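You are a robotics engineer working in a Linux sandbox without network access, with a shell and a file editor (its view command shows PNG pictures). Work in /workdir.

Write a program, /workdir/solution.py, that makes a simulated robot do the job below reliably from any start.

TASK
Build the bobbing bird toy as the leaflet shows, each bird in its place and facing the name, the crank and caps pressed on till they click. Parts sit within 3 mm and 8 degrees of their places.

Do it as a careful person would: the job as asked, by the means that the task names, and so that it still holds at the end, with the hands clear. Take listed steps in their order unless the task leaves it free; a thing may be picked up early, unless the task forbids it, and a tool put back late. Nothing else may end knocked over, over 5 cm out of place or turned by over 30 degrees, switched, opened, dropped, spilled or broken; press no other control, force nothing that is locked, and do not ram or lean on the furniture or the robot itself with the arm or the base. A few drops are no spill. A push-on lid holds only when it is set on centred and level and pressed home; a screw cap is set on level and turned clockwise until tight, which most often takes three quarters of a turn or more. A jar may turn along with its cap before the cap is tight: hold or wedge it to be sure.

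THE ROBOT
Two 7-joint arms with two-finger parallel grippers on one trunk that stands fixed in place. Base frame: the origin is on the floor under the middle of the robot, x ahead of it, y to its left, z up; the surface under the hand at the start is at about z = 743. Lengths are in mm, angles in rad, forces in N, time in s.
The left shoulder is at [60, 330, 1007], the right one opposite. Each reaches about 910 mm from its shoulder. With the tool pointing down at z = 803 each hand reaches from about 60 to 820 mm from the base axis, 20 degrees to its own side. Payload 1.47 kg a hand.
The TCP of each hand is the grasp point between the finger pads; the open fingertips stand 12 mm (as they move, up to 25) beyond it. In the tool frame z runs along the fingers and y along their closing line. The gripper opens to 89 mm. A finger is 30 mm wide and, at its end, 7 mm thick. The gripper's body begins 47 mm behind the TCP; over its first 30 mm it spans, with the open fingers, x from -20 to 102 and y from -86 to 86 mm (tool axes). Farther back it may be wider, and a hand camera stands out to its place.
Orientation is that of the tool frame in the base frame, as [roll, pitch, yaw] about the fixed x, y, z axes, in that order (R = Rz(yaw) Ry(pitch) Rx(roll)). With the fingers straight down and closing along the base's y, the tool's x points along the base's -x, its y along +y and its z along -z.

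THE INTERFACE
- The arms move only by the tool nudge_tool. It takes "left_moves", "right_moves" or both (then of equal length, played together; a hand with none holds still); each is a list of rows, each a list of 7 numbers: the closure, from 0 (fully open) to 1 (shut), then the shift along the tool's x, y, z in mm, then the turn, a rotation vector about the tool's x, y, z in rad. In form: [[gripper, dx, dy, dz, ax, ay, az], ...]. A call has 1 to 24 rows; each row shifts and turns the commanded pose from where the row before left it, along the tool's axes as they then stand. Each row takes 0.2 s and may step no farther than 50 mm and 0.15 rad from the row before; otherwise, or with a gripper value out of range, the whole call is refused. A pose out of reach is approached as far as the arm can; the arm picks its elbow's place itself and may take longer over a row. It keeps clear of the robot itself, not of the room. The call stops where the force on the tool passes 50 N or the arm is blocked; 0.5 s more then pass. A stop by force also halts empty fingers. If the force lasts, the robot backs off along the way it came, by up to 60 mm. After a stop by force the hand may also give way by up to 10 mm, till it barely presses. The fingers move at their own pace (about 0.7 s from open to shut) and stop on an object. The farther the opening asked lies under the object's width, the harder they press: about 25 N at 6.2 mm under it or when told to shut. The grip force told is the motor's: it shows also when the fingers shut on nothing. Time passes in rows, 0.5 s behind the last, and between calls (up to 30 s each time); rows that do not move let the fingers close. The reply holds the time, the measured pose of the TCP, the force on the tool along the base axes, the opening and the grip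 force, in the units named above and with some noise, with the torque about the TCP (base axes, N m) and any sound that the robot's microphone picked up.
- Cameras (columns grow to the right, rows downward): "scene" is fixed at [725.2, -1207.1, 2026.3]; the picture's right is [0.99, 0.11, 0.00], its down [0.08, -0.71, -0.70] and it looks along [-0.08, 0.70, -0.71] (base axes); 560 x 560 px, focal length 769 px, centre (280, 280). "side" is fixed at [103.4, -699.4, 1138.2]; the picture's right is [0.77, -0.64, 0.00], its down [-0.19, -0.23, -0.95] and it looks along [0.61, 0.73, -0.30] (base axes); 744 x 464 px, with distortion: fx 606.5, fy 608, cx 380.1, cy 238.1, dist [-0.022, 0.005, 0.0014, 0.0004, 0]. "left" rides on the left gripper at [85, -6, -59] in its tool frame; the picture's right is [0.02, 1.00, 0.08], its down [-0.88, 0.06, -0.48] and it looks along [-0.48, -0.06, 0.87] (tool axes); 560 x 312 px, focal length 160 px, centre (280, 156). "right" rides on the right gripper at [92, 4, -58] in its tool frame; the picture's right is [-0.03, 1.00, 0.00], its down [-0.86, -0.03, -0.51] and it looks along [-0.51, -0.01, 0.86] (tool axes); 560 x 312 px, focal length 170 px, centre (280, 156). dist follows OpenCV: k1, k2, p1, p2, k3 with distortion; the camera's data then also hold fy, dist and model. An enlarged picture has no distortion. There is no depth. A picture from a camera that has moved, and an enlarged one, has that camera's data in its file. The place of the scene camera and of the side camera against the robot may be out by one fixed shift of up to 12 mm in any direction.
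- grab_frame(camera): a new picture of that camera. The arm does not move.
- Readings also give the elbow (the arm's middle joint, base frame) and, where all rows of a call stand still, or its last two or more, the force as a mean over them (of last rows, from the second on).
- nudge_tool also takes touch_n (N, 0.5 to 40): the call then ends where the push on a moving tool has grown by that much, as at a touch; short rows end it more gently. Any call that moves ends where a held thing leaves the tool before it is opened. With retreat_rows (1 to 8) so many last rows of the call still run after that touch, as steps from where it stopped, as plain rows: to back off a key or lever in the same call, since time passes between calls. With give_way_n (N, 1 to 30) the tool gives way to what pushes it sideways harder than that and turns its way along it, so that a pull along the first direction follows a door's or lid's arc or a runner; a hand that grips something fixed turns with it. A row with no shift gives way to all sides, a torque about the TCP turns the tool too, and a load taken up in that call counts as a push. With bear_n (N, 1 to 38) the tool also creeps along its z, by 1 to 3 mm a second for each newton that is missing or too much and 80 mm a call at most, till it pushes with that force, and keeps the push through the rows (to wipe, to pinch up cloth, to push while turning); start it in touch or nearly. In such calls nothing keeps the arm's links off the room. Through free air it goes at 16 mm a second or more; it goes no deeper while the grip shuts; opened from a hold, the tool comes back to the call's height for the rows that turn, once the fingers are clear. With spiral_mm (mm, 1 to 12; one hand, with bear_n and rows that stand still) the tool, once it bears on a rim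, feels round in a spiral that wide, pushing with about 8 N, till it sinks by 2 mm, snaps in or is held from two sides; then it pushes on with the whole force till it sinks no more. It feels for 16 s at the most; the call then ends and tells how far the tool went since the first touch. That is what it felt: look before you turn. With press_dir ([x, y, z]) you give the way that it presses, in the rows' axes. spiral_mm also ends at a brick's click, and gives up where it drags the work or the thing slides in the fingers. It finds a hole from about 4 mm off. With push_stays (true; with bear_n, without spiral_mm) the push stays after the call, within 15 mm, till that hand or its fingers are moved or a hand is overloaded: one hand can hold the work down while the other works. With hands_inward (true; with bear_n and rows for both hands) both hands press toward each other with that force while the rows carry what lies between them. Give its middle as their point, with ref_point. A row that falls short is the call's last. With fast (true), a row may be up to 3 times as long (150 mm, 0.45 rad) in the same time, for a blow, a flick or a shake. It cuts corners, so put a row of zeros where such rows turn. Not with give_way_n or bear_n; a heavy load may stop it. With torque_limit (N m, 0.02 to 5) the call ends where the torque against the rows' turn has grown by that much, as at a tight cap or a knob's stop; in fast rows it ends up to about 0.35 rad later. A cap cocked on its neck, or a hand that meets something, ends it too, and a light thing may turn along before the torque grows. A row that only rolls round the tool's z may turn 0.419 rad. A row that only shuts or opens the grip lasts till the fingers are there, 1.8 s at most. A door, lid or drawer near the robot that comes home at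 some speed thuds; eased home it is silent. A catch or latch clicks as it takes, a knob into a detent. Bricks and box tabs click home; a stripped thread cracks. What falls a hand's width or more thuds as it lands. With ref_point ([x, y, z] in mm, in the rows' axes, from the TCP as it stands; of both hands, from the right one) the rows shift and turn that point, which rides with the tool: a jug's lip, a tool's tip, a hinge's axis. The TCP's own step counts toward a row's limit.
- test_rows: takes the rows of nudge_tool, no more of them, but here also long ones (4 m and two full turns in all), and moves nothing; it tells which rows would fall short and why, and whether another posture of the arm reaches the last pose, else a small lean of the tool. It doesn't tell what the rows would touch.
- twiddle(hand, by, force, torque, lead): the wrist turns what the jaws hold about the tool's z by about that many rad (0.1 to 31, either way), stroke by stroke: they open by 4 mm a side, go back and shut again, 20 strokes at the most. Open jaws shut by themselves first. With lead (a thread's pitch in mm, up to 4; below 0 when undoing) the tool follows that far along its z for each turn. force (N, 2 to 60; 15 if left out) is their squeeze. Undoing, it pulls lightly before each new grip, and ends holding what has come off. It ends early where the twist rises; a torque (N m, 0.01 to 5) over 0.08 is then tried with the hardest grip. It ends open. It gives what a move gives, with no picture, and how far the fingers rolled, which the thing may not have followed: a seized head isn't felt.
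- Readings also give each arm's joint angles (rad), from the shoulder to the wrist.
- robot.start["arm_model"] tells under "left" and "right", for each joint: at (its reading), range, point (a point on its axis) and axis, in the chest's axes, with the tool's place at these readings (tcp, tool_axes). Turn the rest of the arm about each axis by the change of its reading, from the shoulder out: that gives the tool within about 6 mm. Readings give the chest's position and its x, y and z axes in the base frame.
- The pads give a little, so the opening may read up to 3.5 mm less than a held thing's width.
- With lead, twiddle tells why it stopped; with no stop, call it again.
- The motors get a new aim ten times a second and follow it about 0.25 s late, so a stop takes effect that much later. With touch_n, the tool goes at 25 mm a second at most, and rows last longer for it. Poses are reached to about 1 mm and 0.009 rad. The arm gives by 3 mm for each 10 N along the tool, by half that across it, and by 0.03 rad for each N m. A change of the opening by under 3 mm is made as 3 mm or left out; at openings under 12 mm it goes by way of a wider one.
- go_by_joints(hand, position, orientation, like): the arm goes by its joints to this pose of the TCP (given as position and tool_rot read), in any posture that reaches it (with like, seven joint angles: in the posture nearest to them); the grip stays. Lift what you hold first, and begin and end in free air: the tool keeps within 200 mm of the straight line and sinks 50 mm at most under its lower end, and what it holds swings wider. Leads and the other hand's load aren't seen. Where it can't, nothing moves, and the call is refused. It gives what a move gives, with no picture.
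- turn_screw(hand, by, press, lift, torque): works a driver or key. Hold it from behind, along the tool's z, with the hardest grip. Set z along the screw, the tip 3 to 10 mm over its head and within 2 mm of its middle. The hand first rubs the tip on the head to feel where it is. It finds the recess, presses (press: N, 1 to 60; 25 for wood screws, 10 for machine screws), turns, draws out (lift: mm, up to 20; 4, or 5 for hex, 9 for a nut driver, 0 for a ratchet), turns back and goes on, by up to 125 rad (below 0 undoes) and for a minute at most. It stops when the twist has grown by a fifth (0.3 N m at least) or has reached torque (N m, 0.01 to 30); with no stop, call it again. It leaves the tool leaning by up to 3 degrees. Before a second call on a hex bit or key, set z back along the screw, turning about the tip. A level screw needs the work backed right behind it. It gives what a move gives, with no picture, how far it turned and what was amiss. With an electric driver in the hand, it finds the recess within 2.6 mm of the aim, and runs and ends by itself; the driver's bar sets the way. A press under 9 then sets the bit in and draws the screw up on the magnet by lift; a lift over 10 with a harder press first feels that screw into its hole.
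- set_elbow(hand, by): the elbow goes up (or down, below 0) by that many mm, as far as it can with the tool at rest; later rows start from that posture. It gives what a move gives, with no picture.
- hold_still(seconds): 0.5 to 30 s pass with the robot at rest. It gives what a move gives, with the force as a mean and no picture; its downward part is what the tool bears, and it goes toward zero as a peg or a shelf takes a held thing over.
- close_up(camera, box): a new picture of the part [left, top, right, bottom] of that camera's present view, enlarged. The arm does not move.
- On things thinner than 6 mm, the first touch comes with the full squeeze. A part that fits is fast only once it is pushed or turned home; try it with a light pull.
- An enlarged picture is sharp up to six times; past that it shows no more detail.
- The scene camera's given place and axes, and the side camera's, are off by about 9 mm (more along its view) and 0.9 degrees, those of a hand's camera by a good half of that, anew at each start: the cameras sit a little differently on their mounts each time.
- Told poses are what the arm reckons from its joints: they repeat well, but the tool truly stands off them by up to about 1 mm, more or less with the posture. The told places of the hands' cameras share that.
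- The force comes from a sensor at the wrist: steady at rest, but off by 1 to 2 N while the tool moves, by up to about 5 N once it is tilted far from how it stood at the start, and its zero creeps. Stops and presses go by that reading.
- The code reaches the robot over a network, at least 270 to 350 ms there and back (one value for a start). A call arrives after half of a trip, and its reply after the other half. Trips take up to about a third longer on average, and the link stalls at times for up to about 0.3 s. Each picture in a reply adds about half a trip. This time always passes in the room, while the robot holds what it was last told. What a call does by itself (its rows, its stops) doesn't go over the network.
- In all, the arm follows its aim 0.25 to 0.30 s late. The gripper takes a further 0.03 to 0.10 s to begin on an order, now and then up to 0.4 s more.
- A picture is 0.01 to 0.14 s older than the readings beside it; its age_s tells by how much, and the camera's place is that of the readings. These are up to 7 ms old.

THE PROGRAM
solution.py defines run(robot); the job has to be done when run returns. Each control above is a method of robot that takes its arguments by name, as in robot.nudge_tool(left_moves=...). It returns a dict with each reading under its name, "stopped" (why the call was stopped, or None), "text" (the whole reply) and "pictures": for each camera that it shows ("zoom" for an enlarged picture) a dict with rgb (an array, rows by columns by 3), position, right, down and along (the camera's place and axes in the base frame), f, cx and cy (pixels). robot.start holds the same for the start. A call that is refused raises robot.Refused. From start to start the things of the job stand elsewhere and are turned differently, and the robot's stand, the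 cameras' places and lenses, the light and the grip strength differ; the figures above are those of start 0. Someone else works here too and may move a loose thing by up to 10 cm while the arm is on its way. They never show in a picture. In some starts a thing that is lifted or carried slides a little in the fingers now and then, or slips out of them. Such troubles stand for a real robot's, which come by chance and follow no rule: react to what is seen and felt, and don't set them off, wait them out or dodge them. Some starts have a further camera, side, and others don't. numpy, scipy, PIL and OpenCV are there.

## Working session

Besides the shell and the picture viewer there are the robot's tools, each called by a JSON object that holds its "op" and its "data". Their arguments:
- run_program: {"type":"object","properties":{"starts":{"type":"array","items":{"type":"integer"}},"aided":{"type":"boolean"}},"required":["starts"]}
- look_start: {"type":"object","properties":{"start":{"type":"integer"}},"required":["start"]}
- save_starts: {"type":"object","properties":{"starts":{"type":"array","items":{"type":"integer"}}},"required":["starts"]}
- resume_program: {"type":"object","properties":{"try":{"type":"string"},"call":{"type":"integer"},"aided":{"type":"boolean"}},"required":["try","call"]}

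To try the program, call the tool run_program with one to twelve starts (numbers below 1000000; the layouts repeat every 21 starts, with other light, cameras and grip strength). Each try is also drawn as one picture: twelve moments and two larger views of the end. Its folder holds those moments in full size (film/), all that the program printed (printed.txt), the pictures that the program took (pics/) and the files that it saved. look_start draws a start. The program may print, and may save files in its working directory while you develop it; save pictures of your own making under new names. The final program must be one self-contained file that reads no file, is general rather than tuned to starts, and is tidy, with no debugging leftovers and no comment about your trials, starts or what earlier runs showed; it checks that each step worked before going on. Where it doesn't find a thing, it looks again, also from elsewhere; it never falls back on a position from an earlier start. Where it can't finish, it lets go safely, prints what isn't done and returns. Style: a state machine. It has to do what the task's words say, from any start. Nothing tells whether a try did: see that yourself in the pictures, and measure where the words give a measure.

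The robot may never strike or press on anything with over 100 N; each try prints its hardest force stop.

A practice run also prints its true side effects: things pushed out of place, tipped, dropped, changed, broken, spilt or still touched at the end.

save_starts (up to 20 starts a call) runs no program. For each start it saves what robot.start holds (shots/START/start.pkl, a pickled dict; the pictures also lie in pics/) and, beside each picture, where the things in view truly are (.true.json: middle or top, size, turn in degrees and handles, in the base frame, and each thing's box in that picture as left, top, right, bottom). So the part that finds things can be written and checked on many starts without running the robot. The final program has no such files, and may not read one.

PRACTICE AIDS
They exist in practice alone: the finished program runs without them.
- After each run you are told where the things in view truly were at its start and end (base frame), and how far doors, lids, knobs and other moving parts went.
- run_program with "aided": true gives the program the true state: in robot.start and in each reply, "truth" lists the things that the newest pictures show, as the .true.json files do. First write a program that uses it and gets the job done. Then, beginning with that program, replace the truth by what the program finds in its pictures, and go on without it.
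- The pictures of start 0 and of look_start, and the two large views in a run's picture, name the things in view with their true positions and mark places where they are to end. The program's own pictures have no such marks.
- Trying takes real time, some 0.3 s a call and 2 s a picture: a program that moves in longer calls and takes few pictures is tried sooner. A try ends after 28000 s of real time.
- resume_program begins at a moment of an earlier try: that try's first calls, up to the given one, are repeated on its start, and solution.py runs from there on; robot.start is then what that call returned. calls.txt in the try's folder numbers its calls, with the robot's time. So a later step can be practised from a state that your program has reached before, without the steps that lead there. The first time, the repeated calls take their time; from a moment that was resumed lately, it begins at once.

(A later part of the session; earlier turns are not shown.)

```bash
cd /workdir && wc -l src/*.py && cat dev/build.sh && cat dev/gremlin.py && ls runs | tail -12
```

```text
    81 src/a_geom.py
   153 src/b_shape.py
   144 src/c_parts.py
   225 src/d_vision.py
   257 src/e_arm.py
   195 src/f_bench.py
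   256 src/g_sight.py
   299 src/h_plan.py
   578 src/i_job.py
  2188 total
cd /workdir; cat src/*.py dev/record.py "$@" > solution.py; python -m py_compile solution.py; rm -rf __pycache__
_swing = Arm.swing_to
_G = {}
def _swing_drop(self, goal, splits=2):
    if not _G:
        g = np.random.default_rng(int(abs(_REC.start['left_position'][0] * 1000 + _REC.start['right_position'][1] * 10)))
        _G.update(g=g, todo=['cap', 'rod', *g.permutation(list(BIRD_NAMES.values()))[:2], g.choice(['crank', 'crank', 'deck', 'camshaft'])])
    if self.load and splits == 2 and self.load.name in _G['todo']:
        _G['todo'].remove(self.load.name); share = _G['g'].uniform(0.05, 0.8)
        joints = solve_joints(self.shoulder, goal)[0]
        _swing(self, arm_places(self.shoulder, self.joints + share * (joints - self.joints))[0], 1)
        LOG('GREMLIN', self.load.name, self.load.pose[:3, 3])
        self.set_gap(self.gap + 8); self.set_gap(0)
        raise Trouble('gremlin drop')
    _swing(self, goal, splits)
Arm.swing_to = _swing_drop
012_start12
012_start14
012_start23
012_start26
014_start22
014_start24
014_start27
014_start29
014_start30
014_start33
014_start35
014_start44
```

```bash
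cd /workdir && cat src/i_job.py
```

```text
# --------------------------------------------------------------------------- the job


class State(Enum):
    FIND_BOARD = auto()
    CALIBRATE = auto()
    FIND_PARTS = auto()
    READ_LEAFLET = auto()
    PLAN = auto()
    APPROACH = auto()
    GRASP = auto()
    SET_DOWN = auto()
    SLIDE_TOY = auto()
    CARRY = auto()
    LINE_UP = auto()
    INSERT = auto()
    RELEASE = auto()
    PRESS = auto()
    RECOVER = auto()
    INSPECT = auto()
    FINISH = auto()
    DONE = auto()


class Job:
    """The state machine: each state is a method that returns the next state."""

    def __init__(self, robot):
        self.robot, self.bench = robot, Bench(robot)
        self.frame = self.step = self.hold = self.lookout = self.goal = None
        self.steps, self.survey, self.brace = [], [], []
        self.counts = Counter()

    def run(self, state=State.FIND_BOARD):
        while state is not State.DONE:
            LOG("==", state.name)
            DUMP(self, state)
            try:
                state = getattr(self, state.name.lower())()
            except (Trouble, self.robot.Refused) as trouble:
                print("%s: %s" % (self.step.name if self.step else "looking", trouble))
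                LOG("TROUBLE", trouble)
                if self.hold:
                    self.hold.arm.mishaps.append(self.hold.arm.pose)
                if self.count("troubles") > (8 if self.steps else 3):
                    state = State.FINISH
                else:
                    state = State.RECOVER if self.steps else State.FIND_BOARD

    def count(self, what):
        """Counts how often something has come to pass in the present step."""
        self.counts[self.step, what] += 1
        return self.counts[self.step, what]

    # ---- getting ready

    def find_board(self):
        bench = self.bench
        area = WORK_PLACE + grid((-210, 220), (-480, 560), 40)
        for arm in bench.arms:
            elsewhere = shift(*bench.chance.uniform((0, -40, 0), (60, 40, 60)) * bool(self.counts))
            arm.swing_to(elsewhere @ bench.resting_pose(arm))
        board, scale, found = find_board([arm.look(area) for arm in bench.arms], WORK_PLACE[2])
        if found < 0.5:
            raise Trouble("the board isn't seen")
        bench.parts = []
        bench.set_board(board, scale, unknown_height=115)
        self.frame = Part("frame", scale)
        spots = apply(board, grid((-160, 100), (-240, 240), 6))
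        pictures = [arm.look(np.vstack([spots, spots + 100 * Z])) for arm in bench.arms]
        found = search(pictures, self.frame.shape, headings(np.eye(4), range(0, 180, 6)), spots, 5)
        if not found:
            raise Trouble("the frame isn't seen")
        self.frame.pose = found[0][1]
        return State.CALIBRATE

    def half_of_board(self, arm):
        return apply(self.bench.board, grid((-200, 170), sorted((0, 385 * arm.sign)), 46))

    def calibrate(self):
        """Looks at the frame from near and at the board from afar, and fits cameras, scale and board to that."""
        bench, frame = self.bench, self.frame
        pictures, hands, surveys = [], [], ([], [])
        for hand, arm in enumerate(bench.arms):
            near = bench.viewpoints(arm, apply(frame.pose, frame.shape.corners), 235, 5)
            for pose in near:
                bench.travel(arm, pose)
                pictures.append(bench.look_at(arm, frame.shape, frame.pose, 22))
            for pose in bench.viewpoints(arm, self.half_of_board(arm), 390, 3):
                bench.travel(arm, pose)
                surveys[hand].append(bench.look(arm, self.half_of_board(arm), 1.3))
                if surveys[hand][-1].shows(apply(frame.pose, frame.shape.corners)).mean() > 0.3:
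                    pictures.append(bench.look_at(arm, frame.shape, frame.pose, 25))
            bench.rest(arm)
            hands += [hand] * (len(pictures) - len(hands))
        fixes, pose, scale, found = calibrate(pictures, hands, frame.pose, bench.scale)
        LOG("calibration", scale, found, *[np.r_[f[:3, 3], 1000 * rotvec(f)] for f in fixes])
        if min(np.median(found[np.equal(hands, hand)]) for hand in (0, 1)) < 0.7:
            raise Trouble("the pictures of the frame don't agree")
        for picture, hand in zip(pictures, hands):
            picture.pose = picture.pose @ fixes[hand]
        mat = apply(bench.board, grid((-130, 130), (-330, 330), 10))
        for arm, fix, survey in zip(bench.arms, fixes, surveys):
            arm.set_mount(arm.mount @ fix)
            arm.mat_tint = np.median(np.vstack([picture.tints(mat[picture.shows(mat)]) for picture in survey]), axis=0)
            for picture in survey:
                picture.pose, picture.mat_tint = picture.pose @ fix, arm.mat_tint
        self.survey = surveys[0] + surveys[1]
        board = shift(0, 0, pose[2, 3] - bench.board[2, 3]) @ bench.board
        shape = mat_shape(scale)
        bench.set_board(fit_pose(self.survey + pictures, shape, board, level_doubts(shape), (12, 6, 3, 1.5)), scale)
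        self.frame = Part("frame", scale)
        self.frame.pose = pose
        kit = [Part(kind, scale) for kind in ("deck", "camshaft")] + [Part("bird", scale, paint) for paint in BIRD_NAMES]
        bench.parts = [self.frame, *kit] + [Part(kind, scale) for kind in ("crank", "rod", "rod", "rod", "cap", "cap")]
        return State.FIND_PARTS

    def find_parts(self):
        self.seek(self.survey)
        if self.missing() and self.count("searches") < 2:
            raise Trouble("not found: " + ", ".join(part.name for part in self.missing()))
        return State.READ_LEAFLET

    def read_leaflet(self):
        bench = self.bench
        sheet = bench.board @ shift(BOARD_HALF[0] * bench.scale + 25, 0, -BOARD_THICKNESS) @ turn(-Y * np.radians(58))
        pictures, self.survey = self.survey, []
        for y in (-130, -60, 0, 130):
            sureness, order = max((read_bird_order(picture, sheet) for picture in pictures), key=lambda read: read[0])
            LOG("leaflet", sureness, order)
            if sureness > 0.4:
                self.steps = building_steps(self.frame, order, bench.scale)
                return State.PLAN
            pictures = bench.look_round(apply(sheet, (50, y, 0)), 130, 2)
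        raise Trouble("the leaflet can't be read")

    # ---- finding and following parts

    def missing(self):
        return [part for part in self.bench.parts if part.pose is None]

    def spot(self, pictures, spots, least):
        """Gives the missing parts the places on some spots at which the pictures show them."""
        bench = self.bench
        terrain = Terrain(bench.floor.heights, bench.bodies())
        for name in dict.fromkeys(part.name for part in self.missing()):
            wanted = [part for part in self.missing() if part.name == name]
            shape = wanted[0].shape
            for score, pose in sightings(pictures, wanted[0], spots, bench.bodies(), terrain, len(wanted)):
                skin = apply(pose, shape.skin)
                buried = sum(np.mean(body.distance(apply(inv(at), skin)) < 0.5) for body, at in bench.bodies()[1:])
                if wanted and score > least and buried < 0.15:
                    wanted.pop().pose = right_way_round(pictures, wanted[-1], pose, bench.bodies())
                    LOG("found", name, score, apply(pose, shape.centre), pose[:3, 0], pose[:3, 2])

    def seek(self, pictures, near=None):
        """Finds the missing parts: in the given pictures, near a point if one is given, else all over the table."""
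        bench = self.bench
        spots = grid((200, 950), (-650, 750), 2)
        x, y = apply(inv(bench.board), spots)[:, :2].T
        spots = spots[(x > -300) & (x < 180) & (abs(y) < 440)]
        spots[:, 2] = bench.floor.height(spots)
        on_board = spots[:, 2] > bench.board[2, 3] - 1
        for least in (SURE, SURE, (SURE + LIKELY) / 2, LIKELY)[near is None:]:
            if not self.missing():
                break
            pictures = pictures or self.look_all_over()
            on_things = np.c_[spots[:, :2], Terrain(0, bench.bodies()).height(spots)]
            for places in (spots[on_board], spots[~on_board], on_things[on_things[:, 2] > 0]):
                self.spot(pictures, places if near is None else places[norm((places - near)[:, :2]) < 180], least)
            pictures = near = None

    def look_all_over(self):
        bench, pictures = self.bench, []
        for arm in bench.arms:
            if not arm.load:
                bench.rest(bench.other(arm))
                arm.set_gap(WIDEST_GAP)
                for pose in bench.viewpoints(arm, self.half_of_board(arm), 350, 3):
                    bench.travel(arm, pose)
                    pictures.append(bench.look(arm, self.half_of_board(arm), 1.6))
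        return pictures

    def built(self):
        return [step.part for step in self.steps if step.part]

    def spare(self):
        """The parts that lie about."""
        others = self.built() + self.missing() + [arm.load for arm in self.bench.arms]
        return [part for part in self.bench.parts[1:] if part not in others]

    def refit(self, pictures, part, doubts, start=None):
        """Whether the pictures show a part about where it was; if so, its exact place is noted."""
        members = [member for member in self.built() if member.kind == "deck" and part is self.frame]
        shape, screens = joined(part, members), self.bench.bodies([part, *members])
        score, pose = best_fit(pictures, shape, part.pose if start is None else start, doubts, screens)
        LOG("refit", part.name, score, apply(pose, part.shape.centre) - apply(part.pose, part.shape.centre), 57.3 * rotvec(pose @ inv(part.pose)))
        SHOW(pictures, shape, pose, screens)
        if score > LIKELY:
            self.shift_part(part, pose)
        return score > LIKELY

    def shift_part(self, part, pose):
        """Notes a part's pose; the frame takes along what is built into it."""
        for member in self.built() * (part is self.frame) + [part]:
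            member.pose = pose @ inv(part.pose) @ member.pose

    def follow(self, arm, part, doubts, start=None):
        if not self.refit([self.bench.look_at(arm, part.shape, part.pose)], part, doubts, start):
            raise Trouble("the %s isn't where it should be" % part.name)

    def follow_frame(self, arm):
        """Measures the frame as this hand's camera sees it from where it is."""
        pose = self.frame.pose
        level = frames([*pose[:2, 3], self.bench.board[2, 3]], unit(pose[:3, 0] * [1, 1, 0]), Z)
        self.follow(arm, self.frame, [10, 10, 1, 0.002, 0.002, 0.1], level)

    def take_stock(self, centre):
        """Looks round a place, and finds anew whatever is no longer there as it was."""
        bench, frame = self.bench, self.frame
        centre = np.r_[centre[:2], bench.board[2, 3] + 40]
        pictures = bench.look_round(centre, 135, 3)
        for part in [frame] + self.spare():
            screens = [] if part is frame else bench.bodies([part])
            views = [picture for picture in pictures if exposure(picture, part.shape, part.pose, screens) > 0.45]
            doubts = (level_doubts if part is frame or len(views) < 2 else free_doubts)(part.shape)
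            if not views and part is not (self.hold and self.hold.part) or self.refit(views, part, doubts):
                continue
            if part is frame:
                self.shift_part(frame, find_toy(pictures, frame, self.built(), bench.board[2, 3]))
            else:
                part.pose = None
        self.seek(pictures, centre)

    def feel_in_hand(self):
        """Checks that the part is still held, and measures how it sits in the fingers."""
        arm, part = self.hold.arm, self.hold.part
        if arm.gap < 4:
            raise Trouble("the fingers are empty")
        picture, screens = self.bench.look_at(arm, part.shape, part.pose), self.bench.bodies([part])
        tool = picture.pose @ inv(arm.mount)
        in_hand, found, slid = fit_in_fingers(picture, tool, part.shape, part.taken, screens)
        LOG("in hand", part.name, found, arm.gap - self.hold.width, apply(in_hand @ inv(part.taken), (0, 0, 15)) - (0, 0, 15), 57.3 * rotvec(in_hand @ inv(part.taken)), "SLID" * int(slid))
        SHOW([picture], part.shape, tool @ in_hand, screens)
        if found < 0.45:
            raise Trouble("it isn't seen in the fingers")
        part.in_hand, part.pose = in_hand, arm.pose @ in_hand
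        if slid:
            part.taken = in_hand

    # ---- one part

    def plan(self):
        """Ticks off the next step if its part sits in place, else chooses a part and a hold for it."""
        step = self.step = next((step for step in self.steps if not step.part), None)
        self.hold = None
        if not step:
            return State.INSPECT
        parts = [part for part in self.spare() if part.name == step.name]
        seated = next(filter(step.holds, parts), None)
        if seated and (self.counts[step, "insertions"] or self.counts[step, "holds"] > 10):
            if step.loose and self.count("presses") <= 3:
                return State.PRESS
            step.part = seated
            return State.PLAN
        if self.count("holds") > 16:
            return State.FINISH
        if not parts:
            raise Trouble("it isn't found")
        for cramped in (False, True):
            self.bench.cramped = cramped
            hold = min((Holds(self.bench, part, step).best() for part in parts), key=lambda hold: hold.cost)
            self.hold = hold if np.isfinite(hold.cost) else self.clearing_hold(parts[0])
            if self.hold:
                LOG("hold", self.hold.part.name, self.hold.cost, cramped, self.hold.arm.side, self.hold.tool[:3, 1:].T.ravel(), self.hold.set_down is not None and self.hold.set_down[:3, 2:].T.ravel())
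                return State.APPROACH
        raise Trouble("no hand can take it from where it lies to its place")

    def clearing_hold(self, part):
        """A hold that moves what leaves the hands no room for a part: another part, or the toy itself."""
        bench, frame, start = self.bench, self.frame, self.frame.pose

        def possible_without(things):
            return np.isfinite(Holds(bench, part, self.step, things).best().cost)

        places = np.vstack([apply(part.pose, part.shape.skin), apply(start, np.outer((-130, 130), X))])
        others = sorted((other for other in self.spare() if other is not part),
                        key=lambda other: other.shape.distance(apply(inv(other.pose), places)).min())
        if others and possible_without(others):
            other = next(other for count, other in enumerate(others, 1) if possible_without(others[:count]))
            hold = Holds(bench, other, [step for step in self.steps if step.name == other.name][-1]).aside()
            if np.isfinite(hold.cost):
                return hold
            others = []
        if np.isfinite(Holds(bench, part, self.step, [frame, *self.built(), *others]).taking.min()):
            for hold in toy_slides(bench, self.built()):
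                self.shift_part(frame, hold.set_down)
                helps = possible_without(others)
                self.shift_part(frame, start)
                if helps:
                    return hold
        return None

    def approach(self):
        bench, (_, part, arm, tool, width, _) = self.bench, self.hold
        grasp, doubts = inv(part.pose) @ tool, level_doubts(part.shape)
        if part.kind == "cap" and abs(part.pose[2, 2]) > 0.9:
            doubts[5] = 1e-5
        bench.rest(bench.other(arm))
        arm.set_gap(width + PLAY)
        bench.travel(arm, hovering(tool))
        self.follow(arm, part, doubts)
        self.hold = self.hold._replace(tool=part.pose @ grasp)
        return State.GRASP

    def grasp(self):
        _, part, arm, tool, width, set_down = self.hold
        arm.glide(backed_off(tool, 25), tool, pace=5, touch_n=5)
        astray = (inv(arm.pose) @ tool)[:3, 3]
        LOG("grasp", astray)
        if norm(astray) > 2.5:
            raise Trouble("the fingers met something on their way down")
        arm.set_gap(0)
        self.counts[self.step, "insertions"] = 0
        if abs(arm.gap - width) > 6:
            arm.set_gap(width + PLAY)
            raise Trouble("the fingers didn't close on it as they should")
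        if part is self.frame:
            return State.SLIDE_TOY
        arm.load = part
        part.in_hand = part.taken = shift(astray[0], 0, astray[2]) @ inv(tool) @ part.pose
        arm.move_to(shift(0, 0, HOVER) @ tool, pace=12)
        self.feel_in_hand()
        return State.CARRY if set_down is None else State.SET_DOWN

    def slide_toy(self):
        arm, frame = self.hold.arm, self.frame
        grasp = inv(frame.pose) @ self.hold.tool
        arm.glide(self.hold.set_down @ grasp, pace=5, touch_n=18)
        self.shift_part(frame, arm.pose @ inv(grasp))
        self.let_go()
        self.follow_frame(arm)
        return State.PLAN

    def tool_for(self, poses):
        """The best tool pose that brings the held part to a pose, or to one of several."""
        arm, part, terrain = self.hold.arm, self.hold.part, self.bench.terrain()
        tools = (poses.reshape(-1, 1, 4, 4) @ part.twins @ inv(part.in_hand)).reshape(-1, 4, 4)
        for lift in (0, 3, 8):
            costs = awkwardness(arm, shift(0, 0, lift) @ tools, arm.gap, terrain, lenient=lift > 0)
            if np.isfinite(costs.min()):
                return tools[np.argmin(costs + 0.03 * abs(solve_joints(arm.shoulder, tools)[0][:, 6] - arm.joints[6]))]
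        raise Trouble("it can't be put there as it now sits in the fingers")

    def set_down(self):
        arm, part = self.hold.arm, self.hold.part
        self.bench.travel(arm, shift(0, 0, HOVER) @ self.tool_for(self.hold.set_down))
        self.feel_in_hand()
        self.put_down(self.tool_for(self.hold.set_down))
        part.pose = nearest_twin(part, self.hold.set_down, part.pose)
        self.follow(arm, part, level_doubts(part.shape))
        return State.PLAN

    def put_down(self, tool):
        self.hold.arm.glide(shift(0, 0, -3) @ tool, pace=4, touch_n=4)
        self.let_go()

    def put_aside(self):
        """Frees the hand: the part is laid on a bare spot, on a steady side if that can be done."""
        bench, arm, part = self.bench, self.hold.arm, self.hold.part
        try:
            tool = self.tool_for(resting_poses(bench, part, part.undersides[:2]))
        except Trouble:
            corners = apply(part.pose, part.shape.corners)
            spot = min(free_spots(bench, part), key=lambda spot: norm(spot - arm.shoulder))
            tool = shift(*spot - [*corners.mean(0)[:2], corners[:, 2].min()]) @ arm.pose
        bench.travel(arm, shift(0, 0, HOVER) @ tool)
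        self.put_down(tool)

    def let_go(self):
        arm = self.hold.arm
        arm.glide(arm.pose)
        arm.load = None
        arm.set_gap(max(arm.gap, self.hold.width) + PLAY)
        arm.move_to(backed_off(arm.pose, 25), hovering(arm.pose), pace=12)

    def carry(self):
        """Brings the part to a place over its seat from which the camera sees that seat."""
        bench, arm, step = self.bench, self.hold.arm, self.step
        self.lookout = step.before(self.tool_for(step.seat), 20)
        if step.name == "crank":
            self.lookout = shift(0, 0, 50) @ self.lookout
        else:
            hosts = [step.host.part] if step.host else []
            mouths = [cap.mouth for cap in self.steps if cap.name == "cap"] if step.name == "deck" else [step.mouth]
            points = np.vstack([ball_points(mouth, 7) for mouth in mouths])
            self.lookout = bench.vantage(arm, self.lookout, [self.frame, *hosts], points)
        LOG("vantage", (self.lookout - step.before(self.tool_for(step.seat), 20))[:3, 3])
        bench.travel(arm, self.lookout)
        if step.name == "crank":
            self.follow_frame(arm)
            self.set_brace()
        self.counts[step, "misses"] = 0
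        return State.LINE_UP

    def line_up(self):
        """Measures the seat and the held part with the same camera, from the same place."""
        bench, arm, part, step, frame = self.bench, self.hold.arm, self.hold.part, self.step, self.frame
        self.feel_in_hand()
        self.follow_frame(arm)
        astray = np.zeros(3)
        if step.host:
            host = step.host.part
            seat = nearest_twin(host, step.host.seat, host.pose)
            self.follow(arm, host, step.host.slack, seat)
            astray = apply(host.pose @ inv(seat), step.mouth) - step.mouth
        elif step.name == "cap":
            pin = bench.look(arm, ball_points(step.mouth, 15))
            pose = fit_pose([pin], frame.shape, frame.pose, [1, 1] + [1e-5] * 4, (1.5, 1, 0.5), bench.bodies([frame]))
            SHOW([pin], frame.shape, pose, bench.bodies([frame]))
            astray = (pose - frame.pose)[:3, 3]
        LOG("host", astray)
        self.goal = shift(*astray) @ nearest_twin(part, step.seat, part.pose) @ inv(part.in_hand)
        return State.INSERT

    def set_brace(self):
        """Sets the free hand's fingers behind the far post, so that the frame bears the push on the crank."""
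        arm, point, way, pose = plan_brace(self.bench, self.bench.terrain())
        if pose is None:
            raise Trouble("there is no room to hold the frame")
        arm.set_gap(BRACE_GAP)
        self.bench.travel(arm, shift(*50 * Z - 12 * way) @ pose, make_room=False)
        self.brace = [(arm, point, way)]
        arm.move_to(shift(*-12 * way) @ pose, pace=5, touch_n=6)
        arm.glide(pose, pace=3, touch_n=4)

    def lift_brace(self):
        while self.brace:
            arm, _, way = self.brace.pop()
            arm.move_to(shift(*-8 * way) @ arm.pose, shift(*60 * Z - 8 * way) @ arm.pose, pace=8)
            self.bench.rest(arm)

    def insert(self):
        """Slides the part in; where it won't go, it is drawn back to be measured anew and tried a little aside."""
        arm, part, step, inward = self.hold.arm, self.hold.part, self.step, self.step.inward
        clicks, misses = arm.clicks, self.counts[step, "misses"]
        aside = apply(turn(inward * 2.4 * misses), 1.2 * misses ** 0.5 * self.frame.pose[:3, 1])
        goal = shift(*aside) @ self.goal
        outside = step.before(goal, step.standoff)
        above = arm.raised(outside, self.lookout[2, 3])
        if norm((outside - arm.pose)[:3, 3]) > 5:
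            arm.move_to(above, outside, pace=10, touch_n=8)
        arm.settle_at(step.before(goal, 3), step.mouth - 3 * inward, inward)
        self.count("insertions")
        short = self.work_in(goal)
        if short > step.play and arm.clicks == clicks:
            arm.move_to(outside, above, self.lookout, pace=8)
            if self.count("misses") > 3:
                raise Trouble("it doesn't go in")
            return State.LINE_UP
        if step.name == "rod" and abs(short) > 2:
            for borne in (other for other in self.steps if step in (other, other.host)):
                borne.place = shift(0, 0, short) @ borne.place
        if step.loose and arm.clicks == clicks:
            press_home([(arm, apply(part.pose, (0, 0, 7)), inward), *self.brace], short + (3 if self.brace else 2))
        step.loose &= arm.clicks == clicks
        LOG("seated", step.name, arm.clicks - clicks, (arm.pose - goal)[:3, 3])
        return State.RELEASE

    def work_in(self, goal):
        """Pushes the part gently on, and rocks it ever wider where it catches. Tells how far short it stays."""
        arm, step, inward = self.hold.arm, self.step, self.step.inward
        clicks, home = arm.clicks, shift(*inward * ((goal - arm.aim)[:3, 3] @ inward)) @ arm.aim
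        for radius in (1.5, 2.5, 3.5, 4.5, 0):
            arm.glide(shift(*3 * inward) @ home, pace=2.5, touch_n=5)
            short = (goal - arm.pose)[:3, 3] @ inward
            LOG("short", step.name, short, (arm.pose - goal)[:3, 3], "MISS", self.counts[step, "misses"], radius, arm.side, "F", arm.force)
            if arm.gap < 4:
                raise Trouble("the fingers are empty")
            if short < step.play or arm.clicks > clicks or not radius:
                return short
            point, twist = step.seat[:3, 3] - short * inward, radius / max(self.hold.part.shape.radius, 35)
            arm.rock(shift(*-short * inward) @ home, point, inward, radius, twist)

    def release(self):
        arm, part, step = self.hold.arm, self.hold.part, self.step
        self.let_go()
        self.lift_brace()
        self.follow_frame(arm)
        self.follow(arm, part, step.slack, nearest_twin(part, step.seat, part.pose))
        LOG("check", part.name, apply(inv(self.frame.pose) @ part.pose, part.shape.centre) - apply(step.place, part.shape.centre))
        if not step.holds(part):
            raise Trouble("it doesn't seem to sit right")
        return State.PLAN

    def press(self):
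        """A part that sits in place but hasn't clicked is pushed home with shut fingers."""
        bench, step = self.bench, self.step
        point = apply(step.seat, Z * bench.scale * (CAP_HEIGHT if step.name == "cap" else CRANK_THICKNESS))
        arm = min(bench.arms, key=lambda arm: norm(point - 300 * step.inward - arm.shoulder))
        pose = poking_pose(arm, point, step.inward, 0, bench.terrain())
        if pose is None:
            raise Trouble("there is no room to press it")
        on_frame, clicks = inv(self.frame.pose) @ pose, arm.clicks
        bench.rest(bench.other(arm))
        arm.set_gap(0)
        bench.travel(arm, shift(*50 * Z - 10 * step.inward) @ pose)
        self.follow_frame(arm)
        if step.name == "crank":
            self.set_brace()
        pose = self.frame.pose @ on_frame
        arm.move_to(shift(*-10 * step.inward) @ pose, pace=5, touch_n=6)
        arm.glide(shift(*3 * step.inward) @ pose, pace=2.5, touch_n=5)
        press_home([(arm, point, step.inward), *self.brace], 8)
        step.loose &= arm.clicks == clicks
        arm.move_to(shift(*-8 * step.inward) @ pose, shift(*60 * Z - 8 * step.inward) @ pose, pace=8)
        self.lift_brace()
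        return State.PLAN

    def free_hands(self):
        """Draws the hands back from whatever they touch, and notes whether a part is still held."""
        for arm in self.bench.arms:
            if arm.pose[2, 3] < self.bench.board[2, 3] + 220:
                arm.glide(arm.pose, arm.raised(arm.pose, arm.pose[2, 3] + 50), pace=8)
            else:
                arm.glide(arm.pose)
            if arm.gap < 4:
                arm.load = None
        self.brace = []

    def recover(self):
        self.free_hands()
        part = self.hold.part if self.hold else self.frame
        if self.hold and self.hold.arm.load:
            before = self.frame.pose
            self.take_stock(before[:3, 3])
            if norm((self.frame.pose - before)[:3, 3]) > 4 and self.hold.set_down is None:
                return State.CARRY
            self.put_aside()
        self.take_stock((self.frame if part.pose is None else part).pose[:3, 3])
        return State.PLAN

    # ---- the end

    def inspect(self):
        """Looks the finished toy over; a bird that has left its place is put on again."""
        pictures = self.bench.look_round(apply(self.frame.pose, (0, 0, 90)), 115, 3, 2.2)
        if not self.refit(pictures, self.frame, level_doubts(self.frame.shape)):
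            raise Trouble("the toy isn't where it was")
        for step in self.steps[-3:]:
            if not (self.refit(pictures, step.part, free_doubts(step.part.shape)) and step.holds(step.part)):
                step.part = None
            else: LOG("final", step.name, (inv(step.seat) @ step.part.pose)[:3, 3], 57.3 * rotvec(inv(step.seat) @ step.part.pose))
        if len(self.built()) < len(self.steps):
            raise Trouble("a bird doesn't sit right")
        return State.FINISH

    def finish(self):
        """Leaves the hands empty and clear, and tells how far the job got."""
        for _ in range(3):
            try:
                self.free_hands()
                if self.hold and self.hold.arm.load:
                    self.put_aside()
                for arm in self.bench.arms:
                    self.bench.rest(arm)
                break
            except (Trouble, self.robot.Refused) as trouble:
                print("clearing the hands: %s" % trouble)
        undone = [step.name + (" (no click)" if step.part else "") for step in self.steps if step.loose or not step.part]
        print("Not done: " + (", ".join(undone) or "the whole toy") if undone or not self.steps else "The toy is built.")
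        return State.DONE


def run(robot):
    Job(robot).run()
```

```bash
cd /workdir && cat src/h_plan.py
```

```text
# --------------------------------------------------------------------------- planning holds

HOVER = 70.0  # how high over a part the hand takes its last look
PLAY = 10.0   # how much wider than a part the fingers open
BRACE_GAP = 30.0

Hold = namedtuple("Hold", "cost part arm tool width set_down")


class Step:
    """One part's place in the toy: its pose on the frame, the way and the depth it goes in, and what takes it."""

    def __init__(self, name, frame, place, depth, host=None):
        self.name, self.frame, self.place, self.depth, self.host = name, frame, place, depth, host
        self.way, self.standoff = (-X, 8) if name == "crank" else (-Z, 20)
        self.slack = [2, 2, 0.3] + ([0.05] * 3 if name == "rod" or "bird" in name else [0.002, 0.002, 0.05])
        self.play = 7 if name == "rod" else 3  # how far short of its place a part is in all the same
        self.part, self.loose = None, name in ("crank", "cap")

    @property
    def seat(self):
        return self.frame.pose @ self.place

    @property
    def inward(self):
        return self.frame.pose[:3, :3] @ self.way

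    @property
    def mouth(self):
        return self.before(self.seat, 0)[:3, 3]

    def before(self, pose, by):
        """A seated pose drawn back till the part is so many mm before the mouth."""
        return shift(*-self.inward * (self.depth + by)) @ pose

    def holds(self, part):
        """Whether a part sits in this place."""
        if part.name != self.name or part.pose is None:
            return False
        off = inv(nearest_twin(part, self.seat, part.pose)) @ part.pose
        mark = part.shape.centre * (part.kind != "bird")
        spin = angle_between(off[:3, 2], Z) if part.kind in ("camshaft", "crank", "cap") else norm(rotvec(off))
        return norm(apply(off, mark) - mark) < 3 and spin < np.radians(8)


def building_steps(frame, bird_order, scale):
    """The leaflet's steps, in their order."""
    def step(name, place, depth, host=None):
        lie = frames(0.0, Y, X) if name in ("camshaft", "crank") else np.eye(4)
        return Step(name, frame, shift(*np.multiply(place, scale)) @ lie, depth * scale, host)

    deck_top = DECK_Z + DECK_HEIGHT
    shaft = step("camshaft", (0, 0, SHAFT_Z), POST_TOP - SHAFT_Z + SHAFT_RADIUS)
    crank = step("crank", (SHOULDER, 0, SHAFT_Z), STUB_END - SHOULDER)
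    deck = step("deck", (0, 0, DECK_Z), PIN_TOP - DECK_Z)
    caps = [step("cap", (x, PIN_Y, CAP_Z), PIN_TOP - CAP_Z) for x in (-PIN_X, PIN_X)]
    rods, birds = [], []
    for x, phase, paint in zip((-CAM_PITCH, 0, CAM_PITCH), CAM_PHASES, bird_order):
        foot = ROD_Z + CAM_THROW * np.sin(phase)
        rods.append(step("rod", (x, 0, foot), deck_top - foot, deck))
        birds.append(step(BIRD_NAMES[paint], (x, 0, foot + ROD_LENGTH - SOCKET_DEPTH), SOCKET_DEPTH, rods[-1]))
    return [shaft, crank, deck, *caps, *rods, *birds]


def nearest_twin(part, pose, like):
    """Of the poses in which a part looks just as in a given one, that which is turned most like another."""
    twins = pose @ part.twins
    return twins[np.argmin(norm(rotvec(inv(like) @ twins)))]


def ways_to_hold(part, scale):
    """Tool poses in the part's axes, with the widths held and what each way costs.

    A line is a middle, a closing direction, a width and a cost. A pad place tells where on the pads that
    middle comes: how far from their centre line, how far from their tips, and the cost.
    """
    round_about = spins(Z, 24)[:, :3, 0]
    corners = [(side * 11, 4, 0.5) for side in (-1, 1)]
    if part.kind == "frame":
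        lines = [((x, 0, POST_TOP - 6), line, 2 * POST_HALF, 0) for x in (-PIN_X, PIN_X) for line in (Y, -Y)]
        pads = [(0, 6, 0)]
    elif part.kind == "camshaft":
        lines = [((CAM_THROW * np.cos(phase), CAM_THROW * np.sin(phase), z), line, 2 * CAM_RADIUS, abs(z) / 25)
                 for z, phase in zip((-CAM_PITCH, 0, CAM_PITCH), CAM_PHASES) for line in round_about]
        pads = [(0, 10, 0), (0, 6, 0.2)]
    elif part.kind == "crank":
        lines = [(Z * CRANK_THICKNESS / 2, line, 2 * CRANK_RADIUS, 0) for line in round_about]
        lines += [(Z * CRANK_THICKNESS / 2 + 12 * out, line, CRANK_THICKNESS, 2)
                  for out in round_about[::4] for line in (Z, -Z)]
        pads = [(10, 10, 0), (-10, 10, 0), (0, 4, 0.5), *corners]
    elif part.kind == "deck":
        lines = [((x, 0, DECK_HEIGHT / 2), line, 2 * DECK_HALF[1], (x / 40) ** 2)
                 for x in (-55, -30, 0, 30, 55) for line in (Y, -Y)]
        lines += [((0, y, DECK_HEIGHT / 2), line, DECK_HEIGHT, 1) for y in (-18, 18) for line in (Z, -Z)]
        pads = [(0, 5.5, 0), (0, 2, 0.2), (0, -4.3, 2.5), *corners]
    elif part.kind == "cap":
        lines = [(Z * 7.5, X, 2 * CAP_RADIUS, 0), (Z * 9, X, 2 * CAP_RADIUS, 0.4), (Z * 9.7, Z, CAP_HEIGHT, 2)]
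        pads = [(0, 5, 0), (7, 3, 0.25), (-7, 3, 0.25), *corners]
    elif part.kind == "rod":
        lines = [(Z * (ROD_LENGTH - 9), X, 2 * ROD_HALF, 0), (Z * ROD_LENGTH / 2, Z, ROD_LENGTH, 2)]
        pads = [(0, 10, 0), (0, 3, 0.4), (12.5, 2.3, 0.6), (-12.5, 2.3, 0.6)]
    else:
        lines = [((0, -1, 27.5), side * np.array([np.cos(roll), 0, np.sin(roll)]), 2 * BIRD_HALF + 8 * roll ** 2,
                  2 * abs(roll)) for roll in np.radians(range(-30, 31, 10)) for side in (-1, 1)]
        lines += [((0, 2.4, 39.4), line, 73.1, 4) for line in (Y, -Y)] + [(Z * 8.5, line, 20.3, 2) for line in (Y, -Y)]
        pads = [(0, 10, 0), (0, 5, 0.3), *corners]
    tools, widths, costs = [], [], []
    for (middle, line, width, line_cost), (across, deep, pad_cost) in itertools.product(lines, pads):
        axes = spins(line, 36)[:, :3, :3] @ unit(np.cross(line, Z if abs(line[2]) < 0.9 else X))
        poses = frames(np.multiply(middle, scale), np.cross(line, axes), axes)
        tools += list(poses @ shift(-across, 0, deep - fingertip(width * scale)))
        widths += [width * scale] * len(axes)
        costs += [line_cost + pad_cost] * len(axes)
    return np.array(tools), np.array(widths), np.array(costs)


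def clear_of(shape, arm, grasps, widths, costs):
    """Those ways to hold a shape in which the opened hand doesn't touch it."""
    points = np.vstack([shape.skin[::len(shape.skin) // int(6 * shape.radius) + 1], shape.corners[::3]])
    clear = np.zeros(len(grasps), bool)
    for width in np.unique(widths):
        for batch in np.array_split(np.flatnonzero(widths == width), 20):
            clear[batch] = arm.hand(width + PLAY)[0].distance(apply(inv(grasps[batch]), points)).min(1) > 3
    return grasps[clear], widths[clear], costs[clear]


def backed_off(tools, by):
    """Tool poses moved as nearly upward as goes with the pads staying in their planes."""
    tools, line = tools.copy(), tools[..., :3, 1]
    tools[..., :3, 3] += by * unit(Z - line * line[..., 2:])
    return tools


def hovering(tools):
    return shift(0, 0, HOVER - 25) @ backed_off(tools, 25)


def from_above(tools, lenient):
    return (tools[..., 2, 2] < -0.42 + 0.08 * lenient) & (abs(tools[..., 2, 1]) < 0.58 + 0.08 * lenient)


def awkwardness(arm, tools, widths, terrain, lenient=False):
    """What it costs to close or open the fingers at each of some tool poses; infinite where it can't be done."""
    most_strain, least = (1.15, 0) if lenient else (1.0, 2)
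    costs = np.full(tools.shape[:-2], np.inf)
    upright = from_above(tools, lenient)
    tools, widths = tools[upright], np.broadcast_to(widths, upright.shape)[upright].round()
    strain = np.maximum(arm.strain(tools), arm.strain(hovering(tools)))
    cost = np.where(strain < most_strain, strain ** 2 + angle_between(tools[:, :3, 2], -Z) + abs(tools[:, 2, 1]), np.inf)
    for mishap in arm.mishaps:
        cost += 1.5 * np.exp(-np.sum(((tools - mishap) / [0.5, 0.5, 0.5, 120]) ** 2, axis=(1, 2)))
    for width in np.unique(widths):
        shut, wide = arm.hand(width)[1], arm.hand(width + PLAY)[1]
        checks = ((wide[::24], least, 0, np.inf), (shut[shut[:, 2] > fingertip(width) - 10], least, 0, np.inf),
                  (wide[::6], least, 25, np.inf), (wide, least, 0, np.inf), (wide[::3], 5, 0, 0.4))
        for points, margin, lift, price in checks:
            left = np.flatnonzero((widths == width) & np.isfinite(cost))
            for batch in np.array_split(left, len(left) * len(points) // 50000 + 1):
                cost[batch[terrain.room(apply(backed_off(tools[batch], lift), points), margin) < 0]] += price
    costs[upright] = cost
    return costs


def free_spots(bench, part):
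    """Roomy places on the board, away from the frame's ends: one handy for each arm and one for both."""
    frame = bench.parts[0]
    work_room = Bulk([box((-170, 170), (-55, 55), (0, 50))])
    heights = Terrain(bench.terrain([part]).heights, [(work_room, frame.pose)]).heights
    spots = apply(bench.board, grid((-120, 80), (-300, 300), 10))
    bare = np.uint8(abs(heights - bench.board[2, 3]) < 1)
    room = Terrain(cv2.distanceTransform(bare, cv2.DIST_L2, 5), []).height(spots)
    reaches = [norm(spots - arm.shoulder) for arm in bench.arms]
    return spots[list({np.argmax(10 * np.minimum(room, part.shape.radius + 25) - np.maximum(reach, 620) + room / 10)
                       for reach in (*reaches, np.max(reaches, axis=0))})]


def resting_poses(bench, part, undersides):
    """Poses in which a part may be put down on some of its sides."""
    poses = [part.lying(underside) for underside in undersides]
    poses = np.concatenate([some[::len(some) // (48 // len(poses) + 1) + 1] for some in poses])
    return np.concatenate([shift(*spot) @ poses for spot in free_spots(bench, part)])


def overturned(part):
    """Whether a part lies otherwise than on its usual side."""
    return np.min((part.pose @ part.twins)[:, 2, :3] @ part.undersides[0]) > -0.8


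def just_above(part, pose):
    """The pose in which to let go of a part that the fingers can't take all the way down: it settles by itself."""
    if part.kind == "deck":
        return shift(0, 0, 20) @ pose @ turn(X * np.radians(57) * np.sign(part.pose[2, 1]), part.shape.centre)
    return shift(0, 0, 11) @ pose


class Holds:
    """The ways to hold a part for a step, and what each costs by arm, twin and grasp."""

    def __init__(self, bench, part, step, ignoring=()):
        self.bench, self.part, self.step, self.terrain = bench, part, step, bench.terrain([part, *ignoring])
        self.grasps, self.widths, self.costs = clear_of(part.shape, bench.arms[0], *ways_to_hold(part, bench.scale))
        self.taking, self.seating = self.prices(part.pose), self.prices(step.seat).min(1, keepdims=True)
        if part.kind == "crank":
            outside, (bracer, _, _, brace) = step.before(step.seat, step.standoff), plan_brace(bench, self.terrain)
            self.seating = np.maximum(self.seating, self.prices(outside))
            self.seating[bench.arms.index(bracer)] = np.inf
            if brace is None or self.terrain.room(apply(outside, part.shape.skin), 4) < 2:
                self.seating[:] = np.inf

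    def prices(self, pose, which=slice(None)):
        tools = (pose @ self.part.twins)[:, None] @ self.grasps[which]
        return np.array([awkwardness(arm, tools, self.widths[which], self.terrain, self.bench.cramped)
                         for arm in self.bench.arms]) + self.costs[which] / 2

    def promising(self, pose, prices):
        """The cheapest grasps among those that keep the fingers above the board as the part lies in a pose."""
        tools = (pose @ self.part.twins)[:, None] @ self.grasps
        x, y, z, height = np.moveaxis(tools[..., 2, :], -1, 0)
        lowest = height + z * fingertip(self.widths) - 16 * abs(x) - abs(y) * self.widths / 2
        good = np.any(from_above(tools, self.bench.cramped) & (lowest > self.bench.board[2, 3]), axis=0)
        return np.argsort(np.where(good, prices.min((0, 1)), np.inf))[:100]

    def cheapest(self, totals, set_down=None):
        hand, twin, k = np.unravel_index(totals.argmin(), totals.shape)
        tool = self.part.pose @ self.part.twins[twin] @ self.grasps[k]
        return Hold(totals.min(), self.part, self.bench.arms[hand], tool, self.widths[k], set_down)

    def best(self):
        """The best hold that takes the part to its seat or, where no single one does that well, to a better place."""
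        direct = self.cheapest(self.taking + self.seating)
        if direct.cost < 4 or np.isinf(self.taking.min() + self.seating.min()):
            return direct
        return min(direct, self.aside(direct.cost), key=lambda hold: hold.cost)

    def aside(self, limit=np.inf):
        """The best hold that puts the part down where it is good to take anew."""
        part, best = self.part, self.cheapest(self.taking + np.inf)
        lying = resting_poses(self.bench, part, part.undersides if overturned(part) else part.undersides[:1])
        places = [(pose, pose, 2 + 20 * (part.kind == "camshaft")) for pose in lying]
        if part.kind == "camshaft":
            places = [(pose, pose, 2) for pose in self.step.seat @ spins(Z, 24)] + places
        elif overturned(part):
            places += [(just_above(part, pose), pose, 4) for pose in lying]
        tilts = angle_between(((self.step.seat @ part.twins)[:, None] @ self.grasps)[..., :3, 2], -Z).min(0)
        prospects = np.minimum(self.seating, 10 + 12 * tilts)
        for release, pose, price in places:
            first, last = self.promising(release, self.taking), self.promising(pose, prospects)
            totals = np.full(self.taking.shape, np.inf)
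            totals[..., first] = self.taking[..., first] + self.prices(release, first).min(1, keepdims=True) + price
            if totals.min() < min(best.cost, limit):
                onward = np.min(self.prices(pose, last) + prospects[..., last], initial=45)
                hold = self.cheapest(totals + onward + (onward > 10) * 2 * self.bench.chance.random(), release)
                best = min(best, hold, key=lambda hold: hold.cost)
        return best


def toy_slides(bench, members):
    """Holds on a post that slide the toy to free places on the board, the nearest first."""
    frame = bench.parts[0]
    start, toy, terrain = frame.pose, joined(frame, members), bench.terrain([frame, *members])
    grasps, widths, _ = clear_of(toy, bench.arms[0], *ways_to_hold(frame, bench.scale))
    moves = [[*aside, 0, 0, angle] for aside in grid((-120, 80), (-120, 120), 40) for angle in (0, -0.4, 0.4)]
    for move in sorted(moves, key=lambda move: norm(move[:2]) + 100 * abs(move[5]))[1:]:
        pose = nudged(start, move, (0, 0, 0))
        swept = apply(np.array(straight_way(start, pose, 8)[1:]), toy.skin)
        borne = bench.floor.height(apply(pose, grid((-80, 80), (-30, 30), 20))).min() > bench.board[2, 3] - 1
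        if borne and terrain.room(swept, 5).min() > -3:
            costs = np.array([awkwardness(arm, np.array([start @ grasps, pose @ grasps]), widths, terrain).sum(0)
                              for arm in bench.arms])
            hand, k = np.unravel_index(costs.argmin(), costs.shape)
            if np.isfinite(costs.min()):
                yield Hold(costs.min(), frame, bench.arms[hand], start @ grasps[k], widths[k], pose)


def poking_pose(arm, point, way, gap, terrain):
    """A tool pose that has the fingertips on a point, to push or to bear along a way; None if there is no room."""
    tip, choices = fingertip(gap), []
    if way[2] < -0.9:
        for heading, lean in itertools.product(spins(Z, 24), np.radians([0, -10, 10, -20, 20, -30, 30])):
            pose = frames(point, heading[:3, 0], -Z) @ turn(Y * lean, (0, 0, 8))
            choices.append((pose @ shift(0, 0, -tip), 2 * abs(lean)))
    else:
        leans, rolls = np.radians([12, 20, 30]), np.radians([0, -10, 10, -20, 20])
        for side, lean, roll in itertools.product((-1, 1), leans, rolls):
            pose = frames(point, -side * unit(way * [1, 1, 0]), -Z) @ turn(X * roll) @ turn(-Y * side * lean)
            choices.append((pose @ shift(side * 15, 0, 2 - tip), 0.3 * (side < 0)))
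    tools, costs = map(np.array, zip(*choices))
    costs = costs + np.max([awkwardness(arm, shift(*-way * back) @ tools, gap, terrain) for back in (8, 14)], axis=0)
    return tools[costs.argmin()] if np.isfinite(costs.min()) else None


def plan_brace(bench, terrain):
    """The arm, point, way and tool pose that hold the far post against a push on the crank."""
    frame = bench.parts[0].pose
    point, way = apply(frame, np.array([-POST_OUTER, 0, SHAFT_Z]) * bench.scale), frame[:3, 0]
    arm = min(bench.arms, key=lambda arm: arm.shoulder @ way)
    return arm, point, way, poking_pose(arm, point, way, BRACE_GAP, terrain)
```

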